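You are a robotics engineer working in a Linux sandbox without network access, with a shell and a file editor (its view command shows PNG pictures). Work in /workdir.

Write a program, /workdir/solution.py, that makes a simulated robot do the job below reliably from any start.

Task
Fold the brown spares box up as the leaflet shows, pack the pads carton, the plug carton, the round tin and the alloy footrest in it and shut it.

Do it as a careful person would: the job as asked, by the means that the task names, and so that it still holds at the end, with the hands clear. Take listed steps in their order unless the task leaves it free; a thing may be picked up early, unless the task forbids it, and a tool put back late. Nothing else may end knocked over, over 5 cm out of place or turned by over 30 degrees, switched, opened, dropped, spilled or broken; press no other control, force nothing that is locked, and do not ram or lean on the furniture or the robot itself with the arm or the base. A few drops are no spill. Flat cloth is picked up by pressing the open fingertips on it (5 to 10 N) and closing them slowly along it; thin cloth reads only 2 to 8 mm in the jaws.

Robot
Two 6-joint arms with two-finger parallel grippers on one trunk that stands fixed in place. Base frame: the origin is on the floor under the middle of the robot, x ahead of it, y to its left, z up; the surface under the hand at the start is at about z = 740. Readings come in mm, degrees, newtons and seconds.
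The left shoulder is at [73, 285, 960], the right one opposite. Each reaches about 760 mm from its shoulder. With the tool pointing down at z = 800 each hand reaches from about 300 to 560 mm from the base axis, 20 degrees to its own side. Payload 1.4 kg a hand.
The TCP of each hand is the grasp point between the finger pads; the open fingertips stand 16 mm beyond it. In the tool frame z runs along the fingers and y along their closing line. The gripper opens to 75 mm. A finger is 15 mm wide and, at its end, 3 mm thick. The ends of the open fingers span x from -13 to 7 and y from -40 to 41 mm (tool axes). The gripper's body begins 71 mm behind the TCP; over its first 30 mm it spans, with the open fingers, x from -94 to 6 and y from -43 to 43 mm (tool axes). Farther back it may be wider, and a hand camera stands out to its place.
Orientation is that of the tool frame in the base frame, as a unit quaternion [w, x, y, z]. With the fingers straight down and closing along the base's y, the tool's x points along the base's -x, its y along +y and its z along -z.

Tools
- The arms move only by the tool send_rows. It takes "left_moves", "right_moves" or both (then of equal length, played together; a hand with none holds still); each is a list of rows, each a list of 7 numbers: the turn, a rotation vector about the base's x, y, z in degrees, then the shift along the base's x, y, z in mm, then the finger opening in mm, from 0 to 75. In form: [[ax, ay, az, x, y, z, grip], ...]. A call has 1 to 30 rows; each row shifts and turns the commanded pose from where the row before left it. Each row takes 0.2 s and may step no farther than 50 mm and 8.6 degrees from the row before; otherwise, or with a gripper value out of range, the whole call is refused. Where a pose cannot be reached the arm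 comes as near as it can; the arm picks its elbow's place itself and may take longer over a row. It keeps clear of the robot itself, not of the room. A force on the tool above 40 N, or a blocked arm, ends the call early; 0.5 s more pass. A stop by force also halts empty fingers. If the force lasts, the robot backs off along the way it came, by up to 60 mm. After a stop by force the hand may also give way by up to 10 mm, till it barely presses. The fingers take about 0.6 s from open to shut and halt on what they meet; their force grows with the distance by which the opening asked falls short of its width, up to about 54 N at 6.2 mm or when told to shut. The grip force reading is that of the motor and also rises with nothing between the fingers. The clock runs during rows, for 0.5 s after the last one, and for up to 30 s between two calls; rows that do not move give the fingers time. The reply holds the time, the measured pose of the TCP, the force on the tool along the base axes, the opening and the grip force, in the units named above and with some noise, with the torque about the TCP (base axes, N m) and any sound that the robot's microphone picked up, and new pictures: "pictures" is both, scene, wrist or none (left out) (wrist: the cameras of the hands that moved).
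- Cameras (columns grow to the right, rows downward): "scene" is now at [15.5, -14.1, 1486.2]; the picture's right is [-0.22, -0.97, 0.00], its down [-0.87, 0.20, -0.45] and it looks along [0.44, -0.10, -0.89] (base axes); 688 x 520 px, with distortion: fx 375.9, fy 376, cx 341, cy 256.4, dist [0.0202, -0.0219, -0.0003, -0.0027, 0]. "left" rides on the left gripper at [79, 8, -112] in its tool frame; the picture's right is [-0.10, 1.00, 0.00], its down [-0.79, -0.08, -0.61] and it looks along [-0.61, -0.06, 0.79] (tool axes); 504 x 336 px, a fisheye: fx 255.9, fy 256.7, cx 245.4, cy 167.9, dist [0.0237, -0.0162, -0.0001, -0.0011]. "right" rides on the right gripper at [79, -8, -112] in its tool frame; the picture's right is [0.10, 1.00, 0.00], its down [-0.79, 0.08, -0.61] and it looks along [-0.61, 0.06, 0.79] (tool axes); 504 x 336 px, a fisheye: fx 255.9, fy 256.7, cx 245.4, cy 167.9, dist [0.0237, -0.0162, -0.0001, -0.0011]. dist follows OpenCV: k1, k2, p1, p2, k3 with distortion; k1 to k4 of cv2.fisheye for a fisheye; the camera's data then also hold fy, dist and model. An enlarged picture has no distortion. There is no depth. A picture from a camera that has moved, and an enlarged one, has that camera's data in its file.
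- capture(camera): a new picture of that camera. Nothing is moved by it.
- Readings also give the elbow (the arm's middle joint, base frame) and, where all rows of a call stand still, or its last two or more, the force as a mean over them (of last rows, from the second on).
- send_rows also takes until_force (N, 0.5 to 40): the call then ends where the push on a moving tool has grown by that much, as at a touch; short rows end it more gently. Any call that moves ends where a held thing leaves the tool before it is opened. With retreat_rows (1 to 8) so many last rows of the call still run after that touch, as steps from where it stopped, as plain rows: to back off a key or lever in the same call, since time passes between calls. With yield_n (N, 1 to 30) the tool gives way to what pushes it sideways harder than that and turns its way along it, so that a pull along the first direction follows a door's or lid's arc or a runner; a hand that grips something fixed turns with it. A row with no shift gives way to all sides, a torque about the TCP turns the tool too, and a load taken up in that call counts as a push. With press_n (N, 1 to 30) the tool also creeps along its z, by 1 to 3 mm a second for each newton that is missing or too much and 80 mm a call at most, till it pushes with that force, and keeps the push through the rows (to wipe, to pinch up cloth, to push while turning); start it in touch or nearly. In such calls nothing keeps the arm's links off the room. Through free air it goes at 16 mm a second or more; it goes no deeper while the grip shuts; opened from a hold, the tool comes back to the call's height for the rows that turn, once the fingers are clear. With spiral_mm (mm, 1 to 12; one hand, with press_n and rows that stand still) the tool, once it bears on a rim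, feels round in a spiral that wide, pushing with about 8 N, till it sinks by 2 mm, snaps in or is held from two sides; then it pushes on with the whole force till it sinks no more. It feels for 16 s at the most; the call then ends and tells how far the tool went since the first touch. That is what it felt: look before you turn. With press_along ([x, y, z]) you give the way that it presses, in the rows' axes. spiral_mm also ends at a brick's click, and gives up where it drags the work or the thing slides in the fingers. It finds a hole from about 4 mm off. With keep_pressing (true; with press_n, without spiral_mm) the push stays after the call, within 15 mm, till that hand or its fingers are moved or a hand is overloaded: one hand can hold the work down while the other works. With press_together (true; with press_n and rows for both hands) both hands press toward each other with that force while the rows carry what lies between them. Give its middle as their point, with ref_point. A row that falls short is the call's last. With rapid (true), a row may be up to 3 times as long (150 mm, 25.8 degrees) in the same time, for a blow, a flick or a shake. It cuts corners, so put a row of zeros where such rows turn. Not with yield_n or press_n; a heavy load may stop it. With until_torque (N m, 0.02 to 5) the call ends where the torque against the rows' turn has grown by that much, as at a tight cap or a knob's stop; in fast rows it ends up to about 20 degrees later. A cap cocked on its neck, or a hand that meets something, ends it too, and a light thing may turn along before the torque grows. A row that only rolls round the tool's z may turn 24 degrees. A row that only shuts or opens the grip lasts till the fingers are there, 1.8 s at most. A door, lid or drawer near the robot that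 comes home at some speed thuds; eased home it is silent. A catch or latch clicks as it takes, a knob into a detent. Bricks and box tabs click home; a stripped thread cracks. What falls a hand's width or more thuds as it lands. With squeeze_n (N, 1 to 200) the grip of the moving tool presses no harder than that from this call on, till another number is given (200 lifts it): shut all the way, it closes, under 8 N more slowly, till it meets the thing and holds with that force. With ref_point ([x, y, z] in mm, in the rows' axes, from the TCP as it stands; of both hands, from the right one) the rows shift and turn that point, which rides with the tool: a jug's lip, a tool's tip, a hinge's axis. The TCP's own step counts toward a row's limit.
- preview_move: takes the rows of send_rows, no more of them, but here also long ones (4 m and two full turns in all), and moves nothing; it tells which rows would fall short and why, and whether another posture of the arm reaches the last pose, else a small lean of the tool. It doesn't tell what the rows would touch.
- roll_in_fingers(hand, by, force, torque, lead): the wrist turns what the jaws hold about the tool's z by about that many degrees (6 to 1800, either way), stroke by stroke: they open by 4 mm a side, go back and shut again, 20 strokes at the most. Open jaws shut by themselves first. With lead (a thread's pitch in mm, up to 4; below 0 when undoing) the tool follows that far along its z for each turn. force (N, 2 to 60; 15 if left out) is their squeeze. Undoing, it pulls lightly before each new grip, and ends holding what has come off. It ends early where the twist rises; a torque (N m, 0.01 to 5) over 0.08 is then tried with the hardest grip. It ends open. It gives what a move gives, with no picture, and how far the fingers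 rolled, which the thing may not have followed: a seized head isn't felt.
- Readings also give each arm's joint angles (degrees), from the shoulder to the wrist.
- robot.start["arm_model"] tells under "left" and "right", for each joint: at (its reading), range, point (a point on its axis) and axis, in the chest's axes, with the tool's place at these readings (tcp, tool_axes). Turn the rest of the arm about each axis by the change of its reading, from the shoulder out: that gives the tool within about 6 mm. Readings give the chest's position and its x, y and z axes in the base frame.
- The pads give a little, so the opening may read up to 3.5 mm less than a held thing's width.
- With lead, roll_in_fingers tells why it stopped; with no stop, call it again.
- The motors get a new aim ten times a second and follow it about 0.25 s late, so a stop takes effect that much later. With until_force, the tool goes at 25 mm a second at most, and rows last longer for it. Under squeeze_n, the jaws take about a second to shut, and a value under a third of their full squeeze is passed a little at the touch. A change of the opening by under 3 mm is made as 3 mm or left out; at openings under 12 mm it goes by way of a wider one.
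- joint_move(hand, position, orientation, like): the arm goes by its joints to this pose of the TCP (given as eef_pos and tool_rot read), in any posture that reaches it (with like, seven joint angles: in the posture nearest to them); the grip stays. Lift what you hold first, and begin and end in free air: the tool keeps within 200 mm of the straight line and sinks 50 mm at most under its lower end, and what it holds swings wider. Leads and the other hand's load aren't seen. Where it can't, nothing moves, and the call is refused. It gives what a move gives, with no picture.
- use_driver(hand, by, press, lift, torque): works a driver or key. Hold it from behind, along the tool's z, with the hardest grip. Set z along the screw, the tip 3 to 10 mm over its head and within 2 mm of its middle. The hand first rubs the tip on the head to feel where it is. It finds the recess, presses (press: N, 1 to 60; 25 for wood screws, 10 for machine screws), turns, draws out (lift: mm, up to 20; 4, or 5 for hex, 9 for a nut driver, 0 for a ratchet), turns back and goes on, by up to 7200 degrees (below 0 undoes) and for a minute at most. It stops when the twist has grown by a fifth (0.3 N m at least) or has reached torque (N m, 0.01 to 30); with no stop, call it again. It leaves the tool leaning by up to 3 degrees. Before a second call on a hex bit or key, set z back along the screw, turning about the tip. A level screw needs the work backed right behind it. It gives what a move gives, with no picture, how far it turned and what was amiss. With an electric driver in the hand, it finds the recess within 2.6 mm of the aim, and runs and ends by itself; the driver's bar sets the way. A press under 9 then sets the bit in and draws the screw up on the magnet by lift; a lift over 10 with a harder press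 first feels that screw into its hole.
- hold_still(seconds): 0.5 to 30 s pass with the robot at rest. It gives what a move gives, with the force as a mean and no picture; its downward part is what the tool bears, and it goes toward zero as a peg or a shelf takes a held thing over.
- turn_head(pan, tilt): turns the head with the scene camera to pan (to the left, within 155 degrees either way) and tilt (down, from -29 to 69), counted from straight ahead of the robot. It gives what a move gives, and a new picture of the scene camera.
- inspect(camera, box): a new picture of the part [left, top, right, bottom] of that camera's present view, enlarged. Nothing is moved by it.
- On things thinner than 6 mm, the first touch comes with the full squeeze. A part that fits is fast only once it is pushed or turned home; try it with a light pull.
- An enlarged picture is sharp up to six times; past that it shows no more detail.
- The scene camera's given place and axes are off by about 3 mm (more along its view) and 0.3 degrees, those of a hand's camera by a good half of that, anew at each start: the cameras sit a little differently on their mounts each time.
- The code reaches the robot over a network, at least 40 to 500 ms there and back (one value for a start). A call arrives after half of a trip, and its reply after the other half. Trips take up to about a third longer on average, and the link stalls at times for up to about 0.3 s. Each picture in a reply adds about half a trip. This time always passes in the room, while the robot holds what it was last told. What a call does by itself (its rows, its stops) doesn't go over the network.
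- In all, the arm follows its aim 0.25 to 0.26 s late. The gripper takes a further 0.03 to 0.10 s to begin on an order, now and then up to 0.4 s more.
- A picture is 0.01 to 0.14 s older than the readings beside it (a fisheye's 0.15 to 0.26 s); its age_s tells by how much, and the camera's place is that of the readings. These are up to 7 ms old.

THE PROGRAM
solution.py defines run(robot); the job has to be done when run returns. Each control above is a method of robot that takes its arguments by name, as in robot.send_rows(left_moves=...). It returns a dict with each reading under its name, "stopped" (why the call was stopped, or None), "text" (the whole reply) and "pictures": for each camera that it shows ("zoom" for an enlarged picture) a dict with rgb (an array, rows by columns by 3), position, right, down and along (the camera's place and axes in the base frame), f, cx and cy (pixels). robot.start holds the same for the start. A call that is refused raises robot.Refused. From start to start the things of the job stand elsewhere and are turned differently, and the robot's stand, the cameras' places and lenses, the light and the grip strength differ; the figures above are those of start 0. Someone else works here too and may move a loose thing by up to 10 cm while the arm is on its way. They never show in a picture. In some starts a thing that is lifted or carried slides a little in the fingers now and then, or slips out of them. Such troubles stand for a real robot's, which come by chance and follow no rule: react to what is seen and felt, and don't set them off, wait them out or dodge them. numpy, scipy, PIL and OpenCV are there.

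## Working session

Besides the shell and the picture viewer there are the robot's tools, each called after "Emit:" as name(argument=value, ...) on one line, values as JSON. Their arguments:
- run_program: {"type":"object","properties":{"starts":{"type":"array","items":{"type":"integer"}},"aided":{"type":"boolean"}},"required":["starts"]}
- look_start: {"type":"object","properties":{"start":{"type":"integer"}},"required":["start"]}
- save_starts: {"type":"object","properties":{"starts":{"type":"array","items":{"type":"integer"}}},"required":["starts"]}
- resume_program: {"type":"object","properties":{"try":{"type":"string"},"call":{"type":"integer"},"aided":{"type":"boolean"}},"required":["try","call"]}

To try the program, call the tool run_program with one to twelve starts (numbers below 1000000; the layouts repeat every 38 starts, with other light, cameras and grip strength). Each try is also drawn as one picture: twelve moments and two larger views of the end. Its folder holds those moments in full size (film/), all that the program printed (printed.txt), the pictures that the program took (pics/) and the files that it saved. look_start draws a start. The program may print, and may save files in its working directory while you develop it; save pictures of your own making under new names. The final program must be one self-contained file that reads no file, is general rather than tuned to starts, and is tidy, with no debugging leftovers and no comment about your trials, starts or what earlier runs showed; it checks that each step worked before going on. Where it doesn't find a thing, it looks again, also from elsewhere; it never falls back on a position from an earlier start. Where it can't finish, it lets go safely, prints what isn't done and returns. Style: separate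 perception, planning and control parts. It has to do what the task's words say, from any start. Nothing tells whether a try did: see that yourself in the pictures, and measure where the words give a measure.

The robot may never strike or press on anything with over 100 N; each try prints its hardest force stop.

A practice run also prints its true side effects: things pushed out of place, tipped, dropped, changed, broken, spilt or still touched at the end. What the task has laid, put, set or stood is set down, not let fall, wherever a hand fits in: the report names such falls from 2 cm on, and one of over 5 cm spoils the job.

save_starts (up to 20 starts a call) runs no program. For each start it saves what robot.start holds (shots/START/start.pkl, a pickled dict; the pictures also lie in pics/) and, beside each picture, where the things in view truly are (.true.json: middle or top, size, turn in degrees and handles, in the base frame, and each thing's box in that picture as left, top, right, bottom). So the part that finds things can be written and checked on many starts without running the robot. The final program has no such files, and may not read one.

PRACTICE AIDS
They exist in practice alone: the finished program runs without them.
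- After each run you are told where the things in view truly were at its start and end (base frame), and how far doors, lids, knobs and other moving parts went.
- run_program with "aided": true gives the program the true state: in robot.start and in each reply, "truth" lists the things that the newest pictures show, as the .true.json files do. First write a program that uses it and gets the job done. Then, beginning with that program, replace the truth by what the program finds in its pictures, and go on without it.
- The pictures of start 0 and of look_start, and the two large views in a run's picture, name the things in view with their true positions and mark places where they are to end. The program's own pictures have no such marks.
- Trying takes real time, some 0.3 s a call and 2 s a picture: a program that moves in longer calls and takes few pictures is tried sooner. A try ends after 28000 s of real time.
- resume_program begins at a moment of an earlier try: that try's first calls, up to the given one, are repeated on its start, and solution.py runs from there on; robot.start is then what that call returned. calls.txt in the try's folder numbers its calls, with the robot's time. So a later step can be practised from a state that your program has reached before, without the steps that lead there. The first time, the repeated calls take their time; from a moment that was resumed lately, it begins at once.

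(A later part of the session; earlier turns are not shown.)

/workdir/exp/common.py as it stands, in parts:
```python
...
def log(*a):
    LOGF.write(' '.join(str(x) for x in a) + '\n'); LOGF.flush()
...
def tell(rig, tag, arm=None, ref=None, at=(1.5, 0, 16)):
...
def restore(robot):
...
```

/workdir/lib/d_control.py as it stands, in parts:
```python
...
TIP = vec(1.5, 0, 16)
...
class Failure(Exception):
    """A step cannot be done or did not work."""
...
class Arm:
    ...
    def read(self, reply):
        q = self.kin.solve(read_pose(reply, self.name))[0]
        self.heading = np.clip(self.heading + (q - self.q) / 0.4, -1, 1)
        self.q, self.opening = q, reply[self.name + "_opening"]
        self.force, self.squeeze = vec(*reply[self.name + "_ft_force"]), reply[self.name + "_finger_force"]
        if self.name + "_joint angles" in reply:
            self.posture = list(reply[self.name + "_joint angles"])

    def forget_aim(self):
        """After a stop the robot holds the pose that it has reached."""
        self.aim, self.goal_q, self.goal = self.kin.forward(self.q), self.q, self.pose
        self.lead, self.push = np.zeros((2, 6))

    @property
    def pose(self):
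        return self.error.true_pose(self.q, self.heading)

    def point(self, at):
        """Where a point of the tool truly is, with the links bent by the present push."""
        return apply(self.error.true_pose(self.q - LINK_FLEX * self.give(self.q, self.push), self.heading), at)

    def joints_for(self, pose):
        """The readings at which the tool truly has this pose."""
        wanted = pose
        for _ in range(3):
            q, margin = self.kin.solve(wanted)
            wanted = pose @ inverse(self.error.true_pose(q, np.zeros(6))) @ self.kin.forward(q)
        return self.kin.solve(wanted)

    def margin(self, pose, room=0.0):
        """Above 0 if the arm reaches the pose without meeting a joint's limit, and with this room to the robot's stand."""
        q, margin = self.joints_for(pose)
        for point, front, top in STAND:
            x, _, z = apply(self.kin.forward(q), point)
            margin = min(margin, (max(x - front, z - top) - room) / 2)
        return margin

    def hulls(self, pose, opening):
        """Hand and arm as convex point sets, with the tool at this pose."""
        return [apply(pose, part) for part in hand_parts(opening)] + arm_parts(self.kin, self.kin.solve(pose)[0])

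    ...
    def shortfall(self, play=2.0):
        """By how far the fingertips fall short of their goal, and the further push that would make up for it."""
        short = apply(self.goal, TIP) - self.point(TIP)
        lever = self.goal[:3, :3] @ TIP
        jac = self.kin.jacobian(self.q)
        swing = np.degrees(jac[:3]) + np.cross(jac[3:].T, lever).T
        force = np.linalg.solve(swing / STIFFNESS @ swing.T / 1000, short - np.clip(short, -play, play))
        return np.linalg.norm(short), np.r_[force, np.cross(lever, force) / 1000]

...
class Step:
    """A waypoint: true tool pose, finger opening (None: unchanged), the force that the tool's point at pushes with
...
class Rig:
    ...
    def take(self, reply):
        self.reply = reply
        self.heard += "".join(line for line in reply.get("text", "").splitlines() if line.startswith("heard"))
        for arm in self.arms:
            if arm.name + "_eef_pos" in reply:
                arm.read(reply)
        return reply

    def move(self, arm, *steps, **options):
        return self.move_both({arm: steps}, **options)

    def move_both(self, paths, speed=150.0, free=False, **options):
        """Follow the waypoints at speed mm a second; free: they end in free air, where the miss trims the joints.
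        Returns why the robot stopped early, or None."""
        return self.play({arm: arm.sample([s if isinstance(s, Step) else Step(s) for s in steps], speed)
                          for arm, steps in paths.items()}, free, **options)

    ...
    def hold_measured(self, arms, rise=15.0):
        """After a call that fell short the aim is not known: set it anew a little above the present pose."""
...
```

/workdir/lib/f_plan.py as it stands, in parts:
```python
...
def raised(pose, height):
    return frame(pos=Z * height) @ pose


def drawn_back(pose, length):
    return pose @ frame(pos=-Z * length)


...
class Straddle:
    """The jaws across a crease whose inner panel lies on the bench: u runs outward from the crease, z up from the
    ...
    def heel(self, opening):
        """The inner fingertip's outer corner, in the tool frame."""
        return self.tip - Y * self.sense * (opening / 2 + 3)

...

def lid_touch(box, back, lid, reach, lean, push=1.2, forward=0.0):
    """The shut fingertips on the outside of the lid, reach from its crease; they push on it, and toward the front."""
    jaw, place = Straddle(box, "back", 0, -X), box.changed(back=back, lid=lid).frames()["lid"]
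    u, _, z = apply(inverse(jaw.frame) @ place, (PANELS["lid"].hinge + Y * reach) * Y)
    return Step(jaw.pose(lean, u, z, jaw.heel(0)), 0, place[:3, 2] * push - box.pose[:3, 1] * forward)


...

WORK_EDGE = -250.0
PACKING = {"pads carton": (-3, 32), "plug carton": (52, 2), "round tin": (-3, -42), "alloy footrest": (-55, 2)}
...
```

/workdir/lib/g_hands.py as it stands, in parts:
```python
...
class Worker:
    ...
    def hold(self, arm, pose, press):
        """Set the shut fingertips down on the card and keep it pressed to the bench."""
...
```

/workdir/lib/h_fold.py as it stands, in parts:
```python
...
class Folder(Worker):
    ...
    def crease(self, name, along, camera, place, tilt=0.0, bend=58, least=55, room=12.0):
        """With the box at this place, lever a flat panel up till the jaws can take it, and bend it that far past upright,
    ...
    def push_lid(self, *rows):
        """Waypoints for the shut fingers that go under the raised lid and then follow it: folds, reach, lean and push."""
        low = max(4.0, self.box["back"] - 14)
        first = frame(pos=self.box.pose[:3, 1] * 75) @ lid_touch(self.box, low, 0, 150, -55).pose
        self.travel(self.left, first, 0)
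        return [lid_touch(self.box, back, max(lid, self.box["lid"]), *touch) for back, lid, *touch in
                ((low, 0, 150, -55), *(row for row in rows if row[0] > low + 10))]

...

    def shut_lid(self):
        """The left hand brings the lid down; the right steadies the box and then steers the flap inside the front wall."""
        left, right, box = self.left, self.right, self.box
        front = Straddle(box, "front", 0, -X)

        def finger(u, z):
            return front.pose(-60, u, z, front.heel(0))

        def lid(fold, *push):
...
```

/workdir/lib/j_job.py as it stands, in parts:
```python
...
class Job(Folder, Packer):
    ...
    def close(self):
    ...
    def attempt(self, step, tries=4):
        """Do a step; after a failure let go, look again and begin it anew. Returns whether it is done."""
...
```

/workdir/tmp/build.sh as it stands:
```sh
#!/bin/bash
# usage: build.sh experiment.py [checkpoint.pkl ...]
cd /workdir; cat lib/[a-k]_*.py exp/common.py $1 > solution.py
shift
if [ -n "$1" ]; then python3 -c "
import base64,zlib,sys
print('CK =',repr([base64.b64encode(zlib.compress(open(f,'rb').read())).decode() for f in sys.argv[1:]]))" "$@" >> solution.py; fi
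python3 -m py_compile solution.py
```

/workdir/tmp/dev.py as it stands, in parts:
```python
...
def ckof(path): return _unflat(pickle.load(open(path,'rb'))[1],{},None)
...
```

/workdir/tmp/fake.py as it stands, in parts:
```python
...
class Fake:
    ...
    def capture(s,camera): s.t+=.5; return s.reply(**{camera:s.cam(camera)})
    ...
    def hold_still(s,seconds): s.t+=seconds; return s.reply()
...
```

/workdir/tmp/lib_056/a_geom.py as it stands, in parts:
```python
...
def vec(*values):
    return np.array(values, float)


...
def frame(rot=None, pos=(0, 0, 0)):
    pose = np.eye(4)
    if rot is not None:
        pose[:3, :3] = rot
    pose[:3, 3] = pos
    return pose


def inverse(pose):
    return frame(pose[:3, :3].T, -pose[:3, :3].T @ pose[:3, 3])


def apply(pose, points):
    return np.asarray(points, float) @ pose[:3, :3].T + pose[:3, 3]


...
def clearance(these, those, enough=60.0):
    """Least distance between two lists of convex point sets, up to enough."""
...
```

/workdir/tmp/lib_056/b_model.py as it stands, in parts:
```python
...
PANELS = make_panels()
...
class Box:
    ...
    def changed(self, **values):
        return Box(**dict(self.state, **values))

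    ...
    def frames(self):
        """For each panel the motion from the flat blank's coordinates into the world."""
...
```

View /workdir/tmp/o.png

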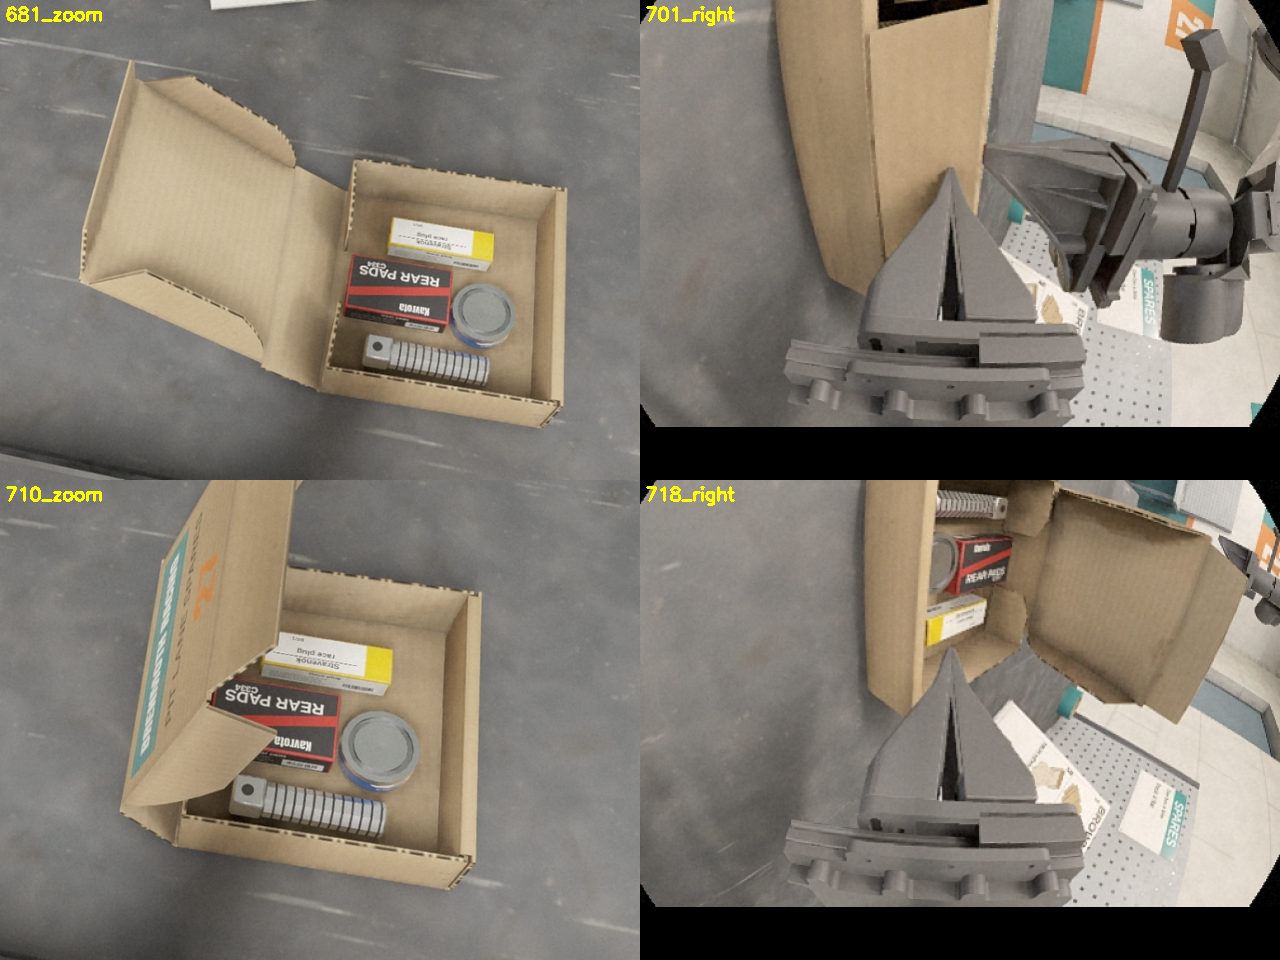

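```bash
cd /workdir && cp -r lib tmp/lib_057 && python3 - <<'E'
import re
p='lib/f_plan.py'; s=open(p).read()
a=s.index('def lid_touch'); b=s.index('WORK_EDGE')
s=s[:a]+'''def lid_touch(box, back, lid, reach, lean, push=1.2, opening=0):
    """The front fingertip on the outside of the lid, reach from its crease, pushing on it."""
    jaw, place = Straddle(box, "back", 0, -X), box.changed(back=back, lid=lid).frames()["lid"]
    u, _, z = apply(inverse(jaw.frame) @ place, (PANELS["lid"].hinge + Y * reach) * Y)
    return Step(jaw.pose(lean, u, z, jaw.heel(opening)), opening, place[:3, 2] * push, jaw.heel(opening))


def lid_stance(box, lid, down, forward, at=35.0):
    """The open fingertips square on the lid, the rear one by its crease: they set the lid's angle and hold the box down.
    Their push acts that far from the crease."""
    jaw = Straddle(box, "back", 0, -X)
    pose = lid_touch(box, 91, lid, 90, lid - 89, opening=72).pose
    return Step(pose, 72, -Z * down - box.pose[:3, 1] * forward, jaw.heel(72) + Y * jaw.sense * (90 - at), 0.4)


def flap_touch(box, lid, flap, push):
    """The shut fingertips, from the front, on the outside of the lid's flap, pushing it back."""
    jaw, place = Straddle(box, "front", 0, -X), box.changed(back=90, lid=lid, flap=flap).frames()["flap"]
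    u, _, z = apply(inverse(jaw.frame) @ place, PANELS["flap"].hinge * Y + vec(0, 31, -2))
    return Step(jaw.pose(-60, u, z, TIP), 0, box.pose[:3, 1] * push, wait=0.4)


'''+s[b:]
open(p,'w').write(s)
p='lib/h_fold.py'; s=open(p).read()
a=s.index('    def shut_lid')
s=s[:a]+'''    def lower_lid(self):
        """While the right hand steadies the box, the left stands the back wall up and brings the lid half down."""
        box, front = self.box, Straddle(self.box, "front", 0, -X)
        rest, *away = (front.pose(-60, u, z, front.heel(0)) for u, z in ((-16, 60), (15, 78), (45, 90), (45, 135)))
        path = self.push_lid((50, 8, 110, -48), (70, 10, 98, -48, 1.5, 36), (92, 12, 90, -48, 2.4, 72), (92, 30, 90, -48, 2.8, 72))
        self.hold(self.right, rest, 12)
        self.rig.move(self.left, *path, lid_stance(box, 41, 4, 4), lid_stance(box, 50, 6, 4), speed=90)
        tell(self.rig, " half", self.left, box.pose)  # dev
        self.rig.hold_measured([self.right], 8)
        self.holder = None
        self.rig.move(self.right, *away, speed=130, free=True)

    def steer_flap(self):
        """The right hand bends the flap back while the left lowers the lid. Returns whether the flap has gone inside."""
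        left, right, box, back = self.left, self.right, self.box, self.box.pose[:3, 1]
        self.rig.move(left, lid_stance(box, 65, 7, 3), speed=60)
        tell(self.rig, " low", left, box.pose)  # dev
        self.rig.move(right, flap_touch(box, 65, 10, 0), speed=90, free=True)
        self.rig.robot.capture(camera="right")  # dev
        seat, extra = (left.point(TIP) - apply(left.goal, TIP)) @ back, 0.0
        for lid, flap, push, down in ((65, 60, 1, 8), (65, 84, 7, 14), (65, 110, 8, 17), (70, 112, 8, 17), (74, 110, 8, 17), (78, 106, 8, 17)):
            for _ in range(3):
                stop = self.rig.move_both({left: [lid_stance(box, lid, down, 0.45 * down)],
                                           right: [flap_touch(box, lid, flap, push + extra)]}, speed=40)
                slid = max(0.0, (left.point(TIP) - apply(left.goal, TIP)) @ back - seat)
                short = (apply(right.goal, TIP) - right.point(TIP)) @ back + slid
                extra = np.clip(extra + 0.15 * short, -3, 6)
                tell(self.rig, " flap %d/%d short %.0f extra %.1f" % (lid, flap, short, extra), right, box.pose)  # dev
                tell(self.rig, "   left slid %.0f" % slid, left, box.pose)  # dev
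                if stop:
                    raise Failure("the hands were stopped at the lid")
                if short < 4:
                    break
        _, y, z = apply(inverse(box.pose), right.point(TIP))
        self.rig.robot.capture(camera="right")  # dev
        out = frame(pos=back * (-84 - y) + Z * (z - apply(inverse(box.pose) @ right.goal, TIP)[2])) @ right.goal
        inside = z < 69 and -81 < y - slid < -52
        lid = 81 if inside else 74
        self.rig.move_both({left: [lid_stance(box, 79, 16, 5), lid_stance(box, lid, 12, 4, 45)],
                            right: [frame(pos=back * -10) @ out, frame(pos=back * -45 + Z * 20) @ out]}, speed=50)
        tell(self.rig, " out %s" % inside, left, box.pose)  # dev
        self.rig.robot.capture(camera="right")  # dev
        return inside

    def shut_lid(self):
        """Bring the lid down with its flap inside the front wall, and press it home."""
        self.lower_lid()
        if not any(self.steer_flap() for _ in range(3)):
            raise Failure("the flap does not go inside the front wall")
        for down, at in ((13, 55), (16, 70)):
            self.rig.move(self.left, *[lid_stance(self.box, 92, down, 3, at)] * 2, speed=30)
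            tell(self.rig, " home %d" % down, self.left, self.box.pose)  # dev
        rest = lid_stance(self.box, 91, 0, 0).pose
        self.rig.move(self.left, rest, raised(rest, 15), raised(rest, 70), speed=70)
        tell(self.rig, "shut")  # dev
        self.rig.take(self.rig.robot.hold_still(seconds=5)); tell(self.rig, "later")  # dev
'''
open(p,'w').write(s)
E
grep -n "lid_touch" lib/*.py | cut -c1-170
cat > exp/lid.py <<'E'
def run(robot):
    job = restore(robot)
    try: job.close()
    except Failure as f: log('TROUBLE', f)
    job.attempt(job.let_go); job.rig.take(job.rig.robot.hold_still(seconds=10)); tell(job.rig, 'end')
E
cat > tmp/t1.py <<'E'
exec(open('/workdir/tmp/dev.py').read())
for f in ('056_start23/ck_16_615','056_start1/ck_16_671','056_start12/ck_16_732'):
    j=ckof('/workdir/runs/%s.pkl'%f); b=j.eyes.box; L,R=j.rig.arms
    print(f,b['x'],b['y'],b['yaw'])
    for lid in (41,50,65,78,92):
        s=lid_stance(b,lid,10,4); ip=inverse(b.pose)@s.pose
        print(lid,'margin %.0f'%L.margin(s.pose),[apply(ip,TIP+Y*k*37.5).round() for k in (-1,1)],s.push.round(2))
    for lid,fl in ((65,10),(65,60),(65,110),(78,106)):
        s=flap_touch(b,lid,fl,8); print(lid,fl,'margin %.0f'%R.margin(s.pose),apply(inverse(b.pose)@s.pose,TIP).round(),'clear %.0f'%clearance(R.hulls(s.pose,0),L.hulls(lid_stance(b,lid,1,1).pose,72)))
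    for r in ((50, 8, 110, -48), (70, 10, 98, -48, 1.5, 36), (92, 12, 90, -48, 2.4, 72), (92, 30, 90, -48, 2.8, 72)):
        s=lid_touch(b,*r); print(r,'%.0f'%L.margin(s.pose),end=' ')
    print()
E
python3 tmp/t1.py
```

```text
lib/f_plan.py:166:def lid_touch(box, back, lid, reach, lean, push=1.2, opening=0):
lib/f_plan.py:177:    pose = lid_touch(box, 91, lid, 90, lid - 89, opening=72).pose
lib/h_fold.py:278:        first = frame(pos=self.box.pose[:3, 1] * 75) @ lid_touch(self.box, low, 0, 150, -55).pose
lib/h_fold.py:280:        return [lid_touch(self.box, back, max(lid, self.box["lid"]), *touch) for back, lid, *touch in
lib/h_fold.py:295:            self.rig.move(arm, *(lid_touch(self.box, back, 0, reach, -50, 0) for back, reach in ((70, 105), (48, 115), (30, 140))),
056_start23/ck_16_615 381.4315078321381 -77.94619633841359 2.035604845215156
41 margin 43 [array([  0.,  27., 121.]), array([ 0., 78., 65.])] [  0.1  -4.  -10.   -0.1  -0.    0. ]
50 margin 52 [array([ -0.,  18., 111.]), array([-0., 76., 64.])] [  0.1  -4.  -10.   -0.1  -0.    0. ]
65 margin 44 [array([ 0.,  5., 92.]), array([-0., 74., 61.])] [  0.1  -4.  -10.   -0.2  -0.    0. ]
78 margin 26 [array([ 0., -1., 73.]), array([ 0., 73., 58.])] [  0.1  -4.  -10.   -0.2  -0.    0. ]
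92 margin 8 [array([ 0., -3., 51.]), array([-0., 72., 55.])] [  0.1  -4.  -10.   -0.2  -0.    0. ]
65 10 margin 30 [ -0. -90. 134.] clear 60
65 60 margin 29 [  0. -88. 108.] clear 60
65 110 margin 29 [ -0. -67.  92.] clear 60
78 106 margin 29 [  0. -73.  57.] clear 60
(50, 8, 110, -48) 38 (70, 10, 98, -48, 1.5, 36) 39 (92, 12, 90, -48, 2.4, 72) 41 (92, 30, 90, -48, 2.8, 72) 43 
056_start1/ck_16_671 395.71636333527977 -79.87435833871606 -1.4954721719137845
41 margin 44 [array([  0.,  27., 121.]), array([ 0., 78., 65.])] [ -0.1  -4.  -10.   -0.1  -0.    0. ]
50 margin 53 [array([  0.,  18., 111.]), array([-0., 76., 64.])] [ -0.1  -4.  -10.   -0.1  -0.    0. ]
65 margin 39 [array([ 0.,  5., 92.]), array([-0., 74., 61.])] [ -0.1  -4.  -10.   -0.2  -0.    0. ]
78 margin 22 [array([ 0., -1., 73.]), array([ 0., 73., 58.])] [ -0.1  -4.  -10.   -0.2  -0.    0. ]
92 margin 4 [array([ 0., -3., 51.]), array([-0., 72., 55.])] [ -0.1  -4.  -10.   -0.2  -0.    0. ]
65 10 margin 27 [  0. -90. 134.] clear 60
65 60 margin 27 [  0. -88. 108.] clear 60
65 110 margin 26 [  0. -67.  92.] clear 60
78 106 margin 26 [  0. -73.  57.] clear 60
(50, 8, 110, -48) 39 (70, 10, 98, -48, 1.5, 36) 41 (92, 12, 90, -48, 2.4, 72) 42 (92, 30, 90, -48, 2.8, 72) 44 
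056_start12/ck_16_732 389.34091677883276 -74.23191033536249 -6.6057468890179845
41 margin 44 [array([ -0.,  27., 121.]), array([-0., 78., 65.])] [ -0.5  -4.  -10.   -0.1  -0.    0. ]
50 margin 49 [array([ -0.,  18., 111.]), array([-0., 76., 64.])] [ -0.5  -4.  -10.   -0.1  -0.    0. ]
65 margin 34 [array([-0.,  5., 92.]), array([-0., 74., 61.])] [ -0.5  -4.  -10.   -0.2   0.    0. ]
78 margin 19 [array([-0., -1., 73.]), array([-0., 73., 58.])] [ -0.5  -4.  -10.   -0.2   0.    0. ]
92 margin 3 [array([-0., -3., 51.]), array([-0., 72., 55.])] [ -0.5  -4.  -10.   -0.2   0.    0. ]
65 10 margin 28 [ -0. -90. 134.] clear 60
65 60 margin 28 [  0. -88. 108.] clear 60
65 110 margin 28 [  0. -67.  92.] clear 60
78 106 margin 28 [  0. -73.  57.] clear 60
(50, 8, 110, -48) 37 (70, 10, 98, -48, 1.5, 36) 41 (92, 12, 90, -48, 2.4, 72) 43 (92, 30, 90, -48, 2.8, 72) 44 
```

```bash
cd /workdir && tmp/build.sh exp/lid.py runs/056_start23/ck_16_615.pkl runs/056_start1/ck_16_671.pkl runs/056_start12/ck_16_732.pkl
```

```text
(no output)
```

Emit:
resume_program(try="056_start23", call=615, aided=true)

```text
start 23: the program ran to its end; ended at 1638 s after 34 calls; force stops 0; side effects: none; picture: runs/059_start23/film.png
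truly, at the start (base frame, mm): brown spares box middle [452.0, 61.0, 741.0], turned -5.0 degrees; pads carton middle [259.0, -254.0, 750.0], turned 86.0 degrees; brown spares box inside top [452.0, 62.0, 743.0], turned -5.0 degrees; plug carton middle [587.0, -304.0, 750.0], turned -89.0 degrees; round tin middle [416.0, -264.0, 750.0], turned -146.0 degrees; alloy footrest middle [343.0, -297.0, 750.0], turned -91.0 degrees; brown spares box left front ear middle [325.0, -42.0, 741.0], turned to -0.0 degrees (shut 90.0, open 0.0); brown spares box left side middle [334.0, 70.0, 741.0], turned to 0.0 degrees (shut 90.0, open 0.0); brown spares box front wall middle [443.0, -52.0, 741.0], turned to -0.0 degrees (shut 90.0, open 0.0); brown spares box wall top middle [440.0, -82.0, 741.0], turned to -0.0 degrees (shut 90.0, open 0.0); brown spares box left back ear middle [344.0, 182.0, 741.0], turned to 0.0 degrees (shut 90.0, open 0.0); brown spares box inner wall middle [438.0, -111.0, 741.0], turned to -0.0 degrees (shut 90.0, open 0.0); brown spares box back wall middle [461.0, 173.0, 741.0], turned to -0.0 degrees (shut 90.0, open 0.0); brown spares box right front ear middle [560.0, -61.0, 741.0], turned to -0.0 degrees (shut 90.0, open 0.0); brown spares box right side middle [570.0, 51.0, 741.0], turned to 0.0 degrees (shut 90.0, open 0.0); brown spares box left lid wing middle [363.0, 293.0, 741.0], turned to 0.0 degrees (shut 90.0, open 0.0)
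truly, at the end (base frame, mm): brown spares box middle [386.0, -82.0, 741.0], turned 2.0 degrees; pads carton middle [382.0, -48.0, 753.0], turned 91.0 degrees; brown spares box inside top [386.0, -80.0, 743.0], turned 2.0 degrees; plug carton middle [434.0, -77.0, 753.0], turned 91.0 degrees; round tin middle [375.0, -117.0, 753.0], turned -60.0 degrees; alloy footrest middle [329.0, -77.0, 753.0], turned -89.0 degrees; brown spares box wall top middle [389.0, -165.0, 795.0], turned to 88.3 degrees (shut 90.0, open 0.0); brown spares box front wall middle [389.0, -169.0, 768.0], turned to 89.5 degrees (shut 90.0, open 0.0); brown spares box inner wall middle [389.0, -161.0, 769.0], turned to 90.9 degrees (shut 90.0, open 0.0)
truly, parts that move: brown spares box left front ear turns from 90 (shut) to 0 (open) degrees: -0 at the start, -0 to -0 on the way, -0 at the end; brown spares box left side turns from 90 (shut) to 0 (open) degrees: 0 at the start, 0 to 89.2 on the way, 89.1 at the end; brown spares box front wall turns from 90 (shut) to 0 (open) degrees: -0 at the start, -0 to 90.5 on the way, 89.5 at the end; brown spares box wall top turns from 90 (shut) to 0 (open) degrees: -0 at the start, -0 to 88.5 on the way, 88.3 at the end; brown spares box left back ear turns from 90 (shut) to 0 (open) degrees: 0 at the start, 0 to 93.7 on the way, 89 at the end; brown spares box inner wall turns from 90 (shut) to 0 (open) degrees: -0 at the start, -0 to 90.9 on the way, 90.9 at the end; brown spares box back wall turns from 90 (shut) to 0 (open) degrees: -0 at the start, -0 to 90.6 on the way, 86.1 at the end; brown spares box right front ear turns from 90 (shut) to 0 (open) degrees: -0 at the start, -0 to -0 on the way, -0 at the end
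```

```bash
cd /workdir; cat > tmp/l.sh <<'E'
#!/bin/bash
sed -E 's/ 74[12] / /; s/ +/ /g; s/\[ /[/g; s/\.0\b//g; s/-0\b/0/g; s/ \| *$//; s/(pads|plug|tin|rest)\([^)]*\) ?//g; s/ g 0 gF [0-9]+//; s/ lag [0-9]+\/[0-9]+//' /workdir/runs/$1/log.txt | cut -c1-170
E
chmod +x tmp/l.sh; tmp/l.sh $(ls runs | tail -1)
```

```text
restored 615 1557.7 1558.2
 look HEAD True #619 n 229 sup 0.81 chi 0 box 382 -79 2 (387 -80 2) back 35(0) lid 2(0)
 look r True #621 n 144 sup 0.81 chi 12 box 381 -82 2 (387 -80 2) 
[1579.2] hold r tip [-4 -67 52] off [-4 5 -5] rot [5 2 -1] F [-5 -3 14] | (387 -80 2 0) top=88 inner=91 front=90 flap=60 near=89 far=89 lid=4 near_back=93 far_back=93 nea
[1585.2] half l g 71.8 gF 0 tip [3 50 87] off [3 3 -1] rot [0 0 0] F [-6 7 7] | lid=51 back=91 far_wing=98 
[1591] low l g 71.8 gF 0 tip [3 42 76] off [3 2 -1] rot [0 0 0] F [-7 8 8] | lid=66 
[1595.6] flap 65/60 short -1 extra 0.2 r tip [-1 -87 108] off [-1 1 0] rot [0 0 0] F [-1 0 3] | lid=74 
[1595.6] left slid 0 l g 71.8 gF 0 tip [3 41 73] off [3 1 -3] rot [1 0 0] F [-5 7 8]
[1597.2] flap 65/84 short -12 extra -2 r tip [-5 -66 103] off [-5 14 5] rot [2 1 1] F [-2 1 2] | lid=84 flap=55 
[1597.2] left slid 0 l g 71.8 gF 0 tip [3 40 70] off [3 0 -6] rot [1 0 0] F [-1 6 12]
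[1598.8] flap 65/110 short -11 extra -3 r tip [-7 -54 96] off [-7 12 3] rot [2 1 1] F [-1 -1 0] | flap=52 
[1598.8] left slid 0 l g 71.6 gF 0 tip [2 40 70] off [2 0 -7] rot [1 0 0] F [0 6 17]
[1600.6] flap 70/112 short -11 extra -3 r tip [-6 -56 83] off [-6 12 4] rot [2 1 1] F [0 1 2] | flap=49 
[1600.6] left slid 0 l g 71.8 gF 0 tip [2 37 67] off [2 -1 -6] rot [1 0 0] F [0 7 16]
[1602.2] flap 74/110 short -11 extra -3 r tip [-5 -59 73] off [-5 12 4] rot [2 0 1] F [-3 1 3]
[1602.2] left slid 0 l g 71.8 gF 0 tip [2 36 64] off [2 -1 -5] rot [1 0 0] F [-2 9 16]
[1603.8] flap 78/106 short -13 extra -3 r tip [-2 -60 66] off [-2 14 9] rot [3 0 1] F [-4 3 4] | (386 -82 2 0) flap=39 lid=86 
[1603.8] left slid 0 l g 72 gF 0 tip [2 34 62] off [2 -1 -4] rot [1 -1 0] F [-2 7 17]
[1607.5] out True l g 71.8 gF 0 tip [3 35 61] off [3 -1 -2] rot [1 -1 0] F [-5 8 12]
[1611.2] home 13 l g 71.6 gF 0 tip [4 33 58] off [4 -2 5] rot [-1 0 0] F [-4 9 14] | lid=88 flap=13 
[1613.2] home 16 l g 71.6 gF 0 tip [4 33 57] off [4 -1 4] rot [-1 1 0] F [5 2 18] | flap=3 
TROUBLE the left arm cannot reach [381. -48. 880.]
[1638.2] end
```

```bash
cd /workdir && python3 - <<'E'
p='lib/f_plan.py'; s=open(p).read()
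s=s.replace('''    pose = lid_touch(box, 91, lid, 90, lid - 89, opening=72).pose
    return Step(pose, 72, -Z * down - box.pose[:3, 1] * forward, jaw.heel(72) + Y * jaw.sense * (90 - at), 0.4)''','''    pose = lid_touch(box, 91, lid, 87, lid - 89, opening=72).pose
    return Step(pose, 72, -Z * down - box.pose[:3, 1] * forward, jaw.heel(72) + Y * jaw.sense * (87 - at), 0.4)''').replace('forward, at=35.0)','forward, at=45.0)')
open(p,'w').write(s)
p='lib/h_fold.py'; s=open(p).read()
a=s.index('    def lower_lid')
s=s[:a]+'''    def lower_lid(self):
        """While the right hand steadies the box, the left stands the back wall up and brings the lid half down."""
        box = self.box
        path = self.push_lid((50, 8, 110, -48), (70, 10, 95, -48, 1.5, 36), (92, 12, 86, -48, 2.4, 72), (92, 30, 86, -48, 2.8, 72))
        self.hold(self.right, over_front(box, -16, 60).pose, 12)
        self.rig.move(self.left, *path, lid_stance(box, 41, 2.5, 3), lid_stance(box, 50, 3, 2.5), speed=90)
        tell(self.rig, " half", self.left, box.pose)  # dev
        self.rig.hold_measured([self.right], 8)
        self.holder = None
        self.rig.move(self.right, over_front(box, 15, 78), over_front(box, 45, 90), speed=130)

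    def steer_flap(self):
        """The right hand bends the flap back while the left lowers the lid. Returns whether the flap has gone inside."""
        left, right, box, back = self.left, self.right, self.box, self.box.pose[:3, 1]
        self.rig.move(right, over_front(box, 45, 135), speed=130, free=True)
        self.rig.move(left, lid_stance(box, 64, 3.5, 1.5), speed=60)
        tell(self.rig, " low", left, box.pose)  # dev
        self.rig.move(right, flap_touch(box, 65, 10, 0), speed=90, free=True)
        self.rig.robot.capture(camera="right")  # dev
        seat, extra = left.miss @ back, 0.0
        for lid, flap, push, down in ((65, 62, 1.5, 3.5), (65, 80, 6, 5.5), (65, 110, 8, 9), (70, 112, 8, 10), (74, 110, 8, 10), (78, 106, 8, 10)):
            for _ in range(3):
                if self.rig.move_both({left: [lid_stance(box, lid, down, 0.8 * push)],
                                       right: [flap_touch(box, lid, flap, push + extra)]}, speed=40):
                    raise Failure("the hands were stopped at the lid")
                short = max(0.0, left.miss @ back - seat) - right.miss @ back
                extra = np.clip(extra + 0.15 * short, -3, 6)
                tell(self.rig, " flap %d/%d short %.0f extra %.1f" % (lid, flap, short, extra), right, box.pose)  # dev
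                tell(self.rig, "   left", left, box.pose)  # dev
                if short < 4:
                    break
            if extra < -2.9:
                break
        inside = extra > -2.9 and short < 8 and right.miss[2] < 12
        self.rig.robot.capture(camera="right")  # dev
        out = frame(pos=right.miss) @ right.goal
        self.rig.move_both({left: [lid_stance(box, lid + 3 * inside, 6, 3, 55)] * 2,
                            right: [frame(pos=back * -14) @ out, frame(pos=back * -50 + Z * 20) @ out]}, speed=50)
        tell(self.rig, " out %s" % inside, left, box.pose)  # dev
        self.rig.robot.capture(camera="right")  # dev
        return inside

    def shut_lid(self):
        """Bring the lid down with its flap inside the front wall, and press it home."""
        self.lower_lid()
        if not any(self.steer_flap() for _ in range(3)):
            raise Failure("the flap does not go inside the front wall")
        box, right = self.box, self.right
        self.rig.move(right, over_front(box, 30, 115, -50), over_front(box, -25, 108, -35), speed=110, free=True)
        for press in (5, 12):
            self.rig.move(right, *[over_front(box, -25, 53, -35, press)] * 2, speed=40)
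            tell(self.rig, " home %d" % press, right, box.pose)  # dev
        self.rig.move(self.left, self.left.goal, drawn_back(self.left.goal, 60), speed=70)
        self.rig.move(right, over_front(box, -25, 58, -35), over_front(box, -10, 120, -35), speed=60)
        tell(self.rig, "shut")  # dev
        self.rig.take(self.rig.robot.hold_still(seconds=5)); tell(self.rig, "later")  # dev
'''
open(p,'w').write(s)
p='lib/f_plan.py'; s=open(p).read()
s=s.replace('''def flap_touch(''','''def over_front(box, u, z, lean=-60.0, press=0.0):
    """The shut fingertips, from the front, that far outside the front wall and that high."""
    jaw = Straddle(box, "front", 0, -X)
    return Step(jaw.pose(lean, u, z, jaw.heel(0)), 0, -Z * press, wait=0.4)


def flap_touch(''')
open(p,'w').write(s)
p='lib/d_control.py'; s=open(p).read()
s=s.replace('''    def joints_for(self, pose):''','''    @property
    def miss(self):
        """Where the fingertips are, from where they are meant to be."""
        return self.point(TIP) - apply(self.goal, TIP)

    def joints_for(self, pose):''').replace("short = apply(self.goal, TIP) - self.point(TIP)\n","short = -self.miss\n")
open(p,'w').write(s)
E
tmp/build.sh exp/lid.py runs/056_start23/ck_16_615.pkl runs/056_start1/ck_16_671.pkl runs/056_start12/ck_16_732.pkl
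```

```text
(no output)
```

Emit:
resume_program(try="056_start23", call=615, aided=true)

```text
start 23: the program ran to its end; ended at 1677 s after 59 calls; force stops 0; side effects: none; picture: runs/060_start23/film.png
truly, at the start (base frame, mm): brown spares box middle [452.0, 61.0, 741.0], turned -5.0 degrees; pads carton middle [259.0, -254.0, 750.0], turned 86.0 degrees; brown spares box inside top [452.0, 62.0, 743.0], turned -5.0 degrees; plug carton middle [587.0, -304.0, 750.0], turned -89.0 degrees; round tin middle [416.0, -264.0, 750.0], turned -146.0 degrees; alloy footrest middle [343.0, -297.0, 750.0], turned -91.0 degrees; brown spares box left front ear middle [325.0, -42.0, 741.0], turned to -0.0 degrees (shut 90.0, open 0.0); brown spares box left side middle [334.0, 70.0, 741.0], turned to 0.0 degrees (shut 90.0, open 0.0); brown spares box front wall middle [443.0, -52.0, 741.0], turned to -0.0 degrees (shut 90.0, open 0.0); brown spares box wall top middle [440.0, -82.0, 741.0], turned to -0.0 degrees (shut 90.0, open 0.0); brown spares box left back ear middle [344.0, 182.0, 741.0], turned to 0.0 degrees (shut 90.0, open 0.0); brown spares box inner wall middle [438.0, -111.0, 741.0], turned to -0.0 degrees (shut 90.0, open 0.0); brown spares box back wall middle [461.0, 173.0, 741.0], turned to -0.0 degrees (shut 90.0, open 0.0); brown spares box right front ear middle [560.0, -61.0, 741.0], turned to -0.0 degrees (shut 90.0, open 0.0); brown spares box right side middle [570.0, 51.0, 741.0], turned to 0.0 degrees (shut 90.0, open 0.0); brown spares box left lid wing middle [363.0, 293.0, 741.0], turned to 0.0 degrees (shut 90.0, open 0.0)
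truly, at the end (base frame, mm): brown spares box middle [381.0, -82.0, 741.0], turned 1.0 degrees; pads carton middle [377.0, -48.0, 753.0], turned 91.0 degrees; brown spares box inside top [381.0, -80.0, 743.0], turned 1.0 degrees; plug carton middle [429.0, -78.0, 753.0], turned 90.0 degrees; round tin middle [370.0, -117.0, 753.0], turned -61.0 degrees; alloy footrest middle [324.0, -77.0, 753.0], turned -90.0 degrees; brown spares box wall top middle [383.0, -165.0, 795.0], turned to 88.0 degrees (shut 90.0, open 0.0); brown spares box front wall middle [383.0, -169.0, 768.0], turned to 89.5 degrees (shut 90.0, open 0.0); brown spares box inner wall middle [383.0, -162.0, 769.0], turned to 91.2 degrees (shut 90.0, open 0.0)
truly, parts that move: brown spares box left front ear turns from 90 (shut) to 0 (open) degrees: -0 at the start, -0 to -0 on the way, -0 at the end; brown spares box left side turns from 90 (shut) to 0 (open) degrees: 0 at the start, 0 to 89.2 on the way, 89.1 at the end; brown spares box front wall turns from 90 (shut) to 0 (open) degrees: -0 at the start, -0 to 90.5 on the way, 89.5 at the end; brown spares box wall top turns from 90 (shut) to 0 (open) degrees: -0 at the start, -0 to 88.5 on the way, 88 at the end; brown spares box left back ear turns from 90 (shut) to 0 (open) degrees: 0 at the start, 0 to 93.1 on the way, 90.8 at the end; brown spares box inner wall turns from 90 (shut) to 0 (open) degrees: -0 at the start, -0 to 91.2 on the way, 91.2 at the end; brown spares box back wall turns from 90 (shut) to 0 (open) degrees: -0 at the start, -0 to 90.6 on the way, 84.7 at the end; brown spares box right front ear turns from 90 (shut) to 0 (open) degrees: -0 at the start, -0 to -0 on the way, -0 at the end
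```

```bash
cd /workdir; tmp/l.sh $(ls runs | tail -1)
```

```text
restored 615 1557.7 1558.2
 look HEAD True #619 n 230 sup 0.82 chi 0 box 382 -79 2 (387 -80 2) back 35(0) lid 2(0)
 look r True #621 n 141 sup 0.81 chi 11 box 381 -82 2 (387 -80 2) 
[1579.1] hold r tip [-4 -67 52] off [-4 5 -5] rot [5 3 -2] F [-5 -3 14] | (387 -80 2 0) top=88 front=90 inner=91 flap=60 near=89 far=89 lid=4 near_back=93 far_back=93 nea
[1585.3] half l g 71.8 gF 0 tip [3 53 85] off [3 4 -1] rot [1 0 0] F [-6 5 4] | lid=51 back=91 far_wing=98 
[1592.3] low l g 71.8 gF 0 tip [4 46 75] off [4 3 -1] rot [1 0 0] F [-6 7 4] | lid=65 
[1597] flap 65/62 short -1 extra 0.2 r tip [-3 -86 106] off [-3 1 -1] rot [0 0 0] F [0 0 3]
[1597] left l g 71.8 gF 0 tip [4 46 75] off [4 3 -1] rot [0 0 0] F [-5 6 4]
[1598.6] flap 65/80 short -5 extra -1 r tip [-2 -75 100] off [-2 7 0] rot [1 0 0] F [1 -3 4] | flap=83 
[1598.6] left l g 72 gF 0 tip [3 45 74] off [3 2 -1] rot [1 0 0] F [-8 10 5]
[1600.5] flap 65/110 short 5 extra 0.2 r tip [-1 -67 94] off [-1 -1 1] rot [1 0 -1] F [0 -8 4] | flap=73 lid=79 back=86 far_back=89 near_back=89 
[1600.5] left l g 72 gF 0 tip [3 47 71] off [3 5 -4] rot [2 0 0] F [1 7 10]
[1602.1] flap 65/110 short 5 extra 0.5 r tip [-1 -67 94] off [-1 0 1] rot [1 0 -1] F [0 -9 3]
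[1602.1] left l g 72 gF 1 tip [3 47 71] off [3 5 -4] rot [2 0 0] F [1 7 10]
[1603.7] flap 65/110 short 5 extra 1.2 r tip [-2 -67 94] off [-2 0 1] rot [1 0 0] F [-2 -9 2]
[1603.7] left l g 72 gF 0 tip [3 48 71] off [3 5 -4] rot [2 0 0] F [0 6 11]
[1605.4] flap 70/112 short 6 extra 2.1 r tip [-2 -67 83] off [-2 1 4] rot [1 0 0] F [-2 -7 5] | (386 -78 2 0) flap=68 lid=82 
[1605.4] left l g 72 gF 1 tip [2 48 68] off [2 7 -4] rot [2 0 0] F [-5 10 10]
[1607] flap 70/112 short 6 extra 3 r tip [-3 -67 83] off [-3 1 4] rot [1 0 0] F [-4 -6 4] | 
[1607] left l g 72 gF 1 tip [2 48 68] off [2 7 -4] rot [2 0 0] F [-5 10 11]
[1608.8] flap 70/112 short 6 extra 4 r tip [-3 -67 82] off [-3 1 3] rot [1 0 0] F [-3 -8 4] | flap=66 
[1608.8] left l g 72 gF 1 tip [2 48 68] off [2 8 -4] rot [2 0 0] F [-6 10 10]
[1610.3] flap 74/110 short 6 extra 4.9 r tip [-3 -67 74] off [-3 4 6] rot [1 0 0] F [-6 -6 5] | (385 -75 2 0) flap=56 lid=86 
[1610.3] left l g 72 gF 1 tip [1 49 65] off [1 9 -4] rot [3 0 0] F [-4 10 10]
[1611.9] flap 74/110 short 6 extra 5.7 r tip [-3 -66 74] off [-3 4 6] rot [1 0 0] F [-4 -7 4]
[1611.9] left l g 72 gF 1 tip [1 49 65] off [1 9 -4] rot [3 0 0] F [-4 9 10]
[1613.5] flap 74/110 short 6 extra 6 r tip [-3 -66 74] off [-3 5 6] rot [1 1 0] F [-5 -8 5] | 
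[1613.5] left l g 72.2 gF 1 tip [1 49 65] off [1 10 -4] rot [3 0 0] F [-4 9 11]
[1615.1] flap 78/106 short -20 extra 3 r tip [-7 -49 72] off [-7 25 15] rot [5 1 2] F [-3 1 3] | (382 -77 2 0) flap=44 back=90 far_back=91 near_back=91 
[1615.1] left l g 72 gF 1 tip [-1 43 62] off [-1 4 -3] rot [2 0 0] F [-5 10 10]
[1618.8] out False l g 72 gF 0 tip [0 43 62] off [0 4 -3] rot [2 0 0] F [-6 7 6] | flap=45 
[1623.3] low l g 71.8 gF 0 tip [-1 46 73] off [-1 3 -3] rot [1 0 0] F [6 -4 3] | lid=80 flap=47 
[1627.8] flap 65/62 short -1 extra 0.1 r tip [-1 -86 105] off [-1 1 -2] rot [0 0 0] F [0 0 2] | lid=73 
[1627.8] left l g 71.8 gF 0 tip [-1 46 73] off [-1 4 -2] rot [1 1 0] F [-7 7 4]
[1629.5] flap 65/80 short -11 extra -1.7 r tip [-6 -69 103] off [-6 12 3] rot [2 1 1] F [0 -1 3] | (382 -81 1 0) lid=76 
[1629.5] left l g 72 gF 0 tip [-1 43 72] off [-1 1 -3] rot [1 1 0] F [-5 8 6]
[1631.3] flap 65/110 short -11 extra -3 r tip [-5 -54 97] off [-5 13 4] rot [2 1 1] F [0 -1 2] | lid=84 
[1631.3] left l g 71.8 gF 0 tip [-2 43 70] off [-2 0 -5] rot [1 0 0] F [0 6 9]
[1634.6] out False l g 71.8 gF 0 tip [-1 43 71] off [-1 1 -5] rot [1 0 0] F [-1 3 7]
[1638.3] low l g 71.8 gF 0 tip [0 44 73] off [0 1 -3] rot [1 0 0] F [6 -4 2] | lid=81 
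[1642.9] flap 65/62 short -1 extra 0.2 r tip [-3 -85 106] off [-3 2 -1] rot [0 0 0] F [-2 0 3] | lid=71 
[1642.9] left l g 71.8 gF 0 tip [-1 44 73] off [-1 1 -2] rot [0 1 0] F [-8 6 4]
[1644.5] flap 65/80 short -8 extra -1.4 r tip [-6 -72 104] off [-6 9 4] rot [2 1 1] F [-3 0 2] | lid=74 
[1644.5] left l g 71.8 gF 0 tip [-2 43 73] off [-2 0 -2] rot [1 1 0] F [-4 6 6]
[1646.2] flap 65/110 short -11 extra -3 r tip [-6 -54 98] off [-6 12 6] rot [2 1 1] F [1 -2 2] | lid=83 
[1646.2] left l g 71.8 gF 0 tip [-2 42 71] off [-2 0 -4] rot [1 0 -1] F [-1 6 8]
[1649.5] out False l g 71.8 gF 0 tip [-1 42 71] off [-1 0 -4] rot [1 0 -1] F [-7 5 5]
TROUBLE the flap does not go inside the front wall
[1676.3] end
```

```bash
cd /workdir && python3 - <<'E'
p='lib/f_plan.py'; s=open(p).read()
a=s.index('def over_front'); b=s.index('WORK_EDGE')
s=s[:a]+'''def over_front(box, u, z, lean=-60.0, inward=0.0, press=0.0):
    """The shut fingertips, from the front, that far outside the front wall and that high."""
    jaw = Straddle(box, "front", 0, -X)
    return Step(jaw.pose(lean, u, z, jaw.heel(0)), 0, box.pose[:3, 1] * inward - Z * press, wait=0.4)


'''+s[b:]
open(p,'w').write(s)
p='lib/h_fold.py'; s=open(p).read()
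a=s.index('    def steer_flap'); b=s.index('    def shut_lid')
s=s[:a]+'''    def steer_flap(self):
        """The back of the right finger bends the flap by its edge, and guides it down as the left hand lowers the lid.
        Returns whether the flap has gone inside the front wall."""
        left, right, box, back = self.left, self.right, self.box, self.box.pose[:3, 1]
        self.rig.move_both({left: [lid_stance(box, 64, 3.5, 1.5)], right: [over_front(box, 40, 80, -15)]}, speed=90, free=True)
        tell(self.rig, " low", left, box.pose)  # dev
        self.rig.robot.capture(camera="right")  # dev
        seat, extra = left.miss @ back, 0.0
        for lid, down, *place, push in ((64, 3.5, 9, 80, -15, 1), (64, 6, -4, 68, -15, 4.5), (64, 10, -15, 63, -19, 5),
                                        (69, 11, -16, 62, -26, 5), (73, 11, -16, 61, -35, 5), (78, 11, -15, 61, -42, 6)):
            for _ in range(3):
                if self.rig.move_both({left: [lid_stance(box, lid, down, push + 0.5)],
                                       right: [over_front(box, *place, push + extra)]}, speed=50):
                    raise Failure("the hands were stopped at the lid")
                short = max(0.0, left.miss @ back - seat) - right.miss @ back
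                extra = np.clip(extra + 0.15 * short, -3, 5)
                tell(self.rig, " flap %d/%d short %.0f extra %.1f" % (lid, place[0], short, extra), right, box.pose)  # dev
                tell(self.rig, "   left", left, box.pose)  # dev
                if short < 4:
                    break
        inside = short < 8 and right.miss[2] < 12
        self.rig.robot.capture(camera="right")  # dev
        out = frame(pos=right.miss) @ right.goal
        self.rig.move_both({left: [lid_stance(box, lid + 3 * inside, 6, 3, 55)] * 2,
                            right: [frame(pos=back * -14 + Z * 6) @ out, frame(pos=back * -50 + Z * 20) @ out]}, speed=50)
        tell(self.rig, " out %s" % inside, left, box.pose)  # dev
        self.rig.robot.capture(camera="right")  # dev
        return inside

'''+s[b:]
s=s.replace("over_front(box, -25, 53, -35, press)","over_front(box, -25, 53, -35, 0, press)")
open(p,'w').write(s)
E
tmp/build.sh exp/lid.py runs/056_start23/ck_16_615.pkl runs/056_start1/ck_16_671.pkl runs/056_start12/ck_16_732.pkl
```

```text
(no output)
```

Emit:
resume_program(try="056_start23", call=615, aided=true)

```text
start 23: the program ran to its end; ended at 1648 s after 37 calls; force stops 0; side effects: none; picture: runs/061_start23/film.png
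truly, at the start (base frame, mm): brown spares box middle [452.0, 61.0, 741.0], turned -5.0 degrees; pads carton middle [259.0, -254.0, 750.0], turned 86.0 degrees; brown spares box inside top [452.0, 62.0, 743.0], turned -5.0 degrees; plug carton middle [587.0, -304.0, 750.0], turned -89.0 degrees; round tin middle [416.0, -264.0, 750.0], turned -146.0 degrees; alloy footrest middle [343.0, -297.0, 750.0], turned -91.0 degrees; brown spares box left front ear middle [325.0, -42.0, 741.0], turned to -0.0 degrees (shut 90.0, open 0.0); brown spares box left side middle [334.0, 70.0, 741.0], turned to 0.0 degrees (shut 90.0, open 0.0); brown spares box front wall middle [443.0, -52.0, 741.0], turned to -0.0 degrees (shut 90.0, open 0.0); brown spares box wall top middle [440.0, -82.0, 741.0], turned to -0.0 degrees (shut 90.0, open 0.0); brown spares box left back ear middle [344.0, 182.0, 741.0], turned to 0.0 degrees (shut 90.0, open 0.0); brown spares box inner wall middle [438.0, -111.0, 741.0], turned to -0.0 degrees (shut 90.0, open 0.0); brown spares box back wall middle [461.0, 173.0, 741.0], turned to -0.0 degrees (shut 90.0, open 0.0); brown spares box right front ear middle [560.0, -61.0, 741.0], turned to -0.0 degrees (shut 90.0, open 0.0); brown spares box right side middle [570.0, 51.0, 741.0], turned to 0.0 degrees (shut 90.0, open 0.0); brown spares box left lid wing middle [363.0, 293.0, 741.0], turned to 0.0 degrees (shut 90.0, open 0.0)
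truly, at the end (base frame, mm): brown spares box middle [386.0, -82.0, 741.0], turned 2.0 degrees; pads carton middle [381.0, -48.0, 753.0], turned 91.0 degrees; brown spares box inside top [386.0, -80.0, 743.0], turned 2.0 degrees; plug carton middle [434.0, -77.0, 753.0], turned 91.0 degrees; round tin middle [375.0, -116.0, 753.0], turned -61.0 degrees; alloy footrest middle [328.0, -77.0, 753.0], turned -90.0 degrees; brown spares box wall top middle [389.0, -165.0, 795.0], turned to 88.2 degrees (shut 90.0, open 0.0); brown spares box front wall middle [389.0, -168.0, 768.0], turned to 89.5 degrees (shut 90.0, open 0.0); brown spares box inner wall middle [389.0, -161.0, 769.0], turned to 91.0 degrees (shut 90.0, open 0.0); brown spares box lid flap middle [388.0, -157.0, 766.0], turned to 85.3 degrees (shut 90.0, open 0.0)
truly, parts that move: brown spares box left front ear turns from 90 (shut) to 0 (open) degrees: -0 at the start, -0 to 89.6 on the way, 89.6 at the end; brown spares box left side turns from 90 (shut) to 0 (open) degrees: 0 at the start, 0 to 89.7 on the way, 89.7 at the end; brown spares box front wall turns from 90 (shut) to 0 (open) degrees: -0 at the start, -0 to 90.5 on the way, 89.5 at the end; brown spares box wall top turns from 90 (shut) to 0 (open) degrees: -0 at the start, -0 to 88.5 on the way, 88.2 at the end; brown spares box left back ear turns from 90 (shut) to 0 (open) degrees: 0 at the start, 0 to 93.2 on the way, 90 at the end; brown spares box inner wall turns from 90 (shut) to 0 (open) degrees: -0 at the start, -0 to 91 on the way, 91 at the end; brown spares box back wall turns from 90 (shut) to 0 (open) degrees: -0 at the start, -0 to 90.6 on the way, 87.8 at the end; brown spares box right front ear turns from 90 (shut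) to 0 (open) degrees: -0 at the start, -0 to -0 on the way, -0 at the end
```

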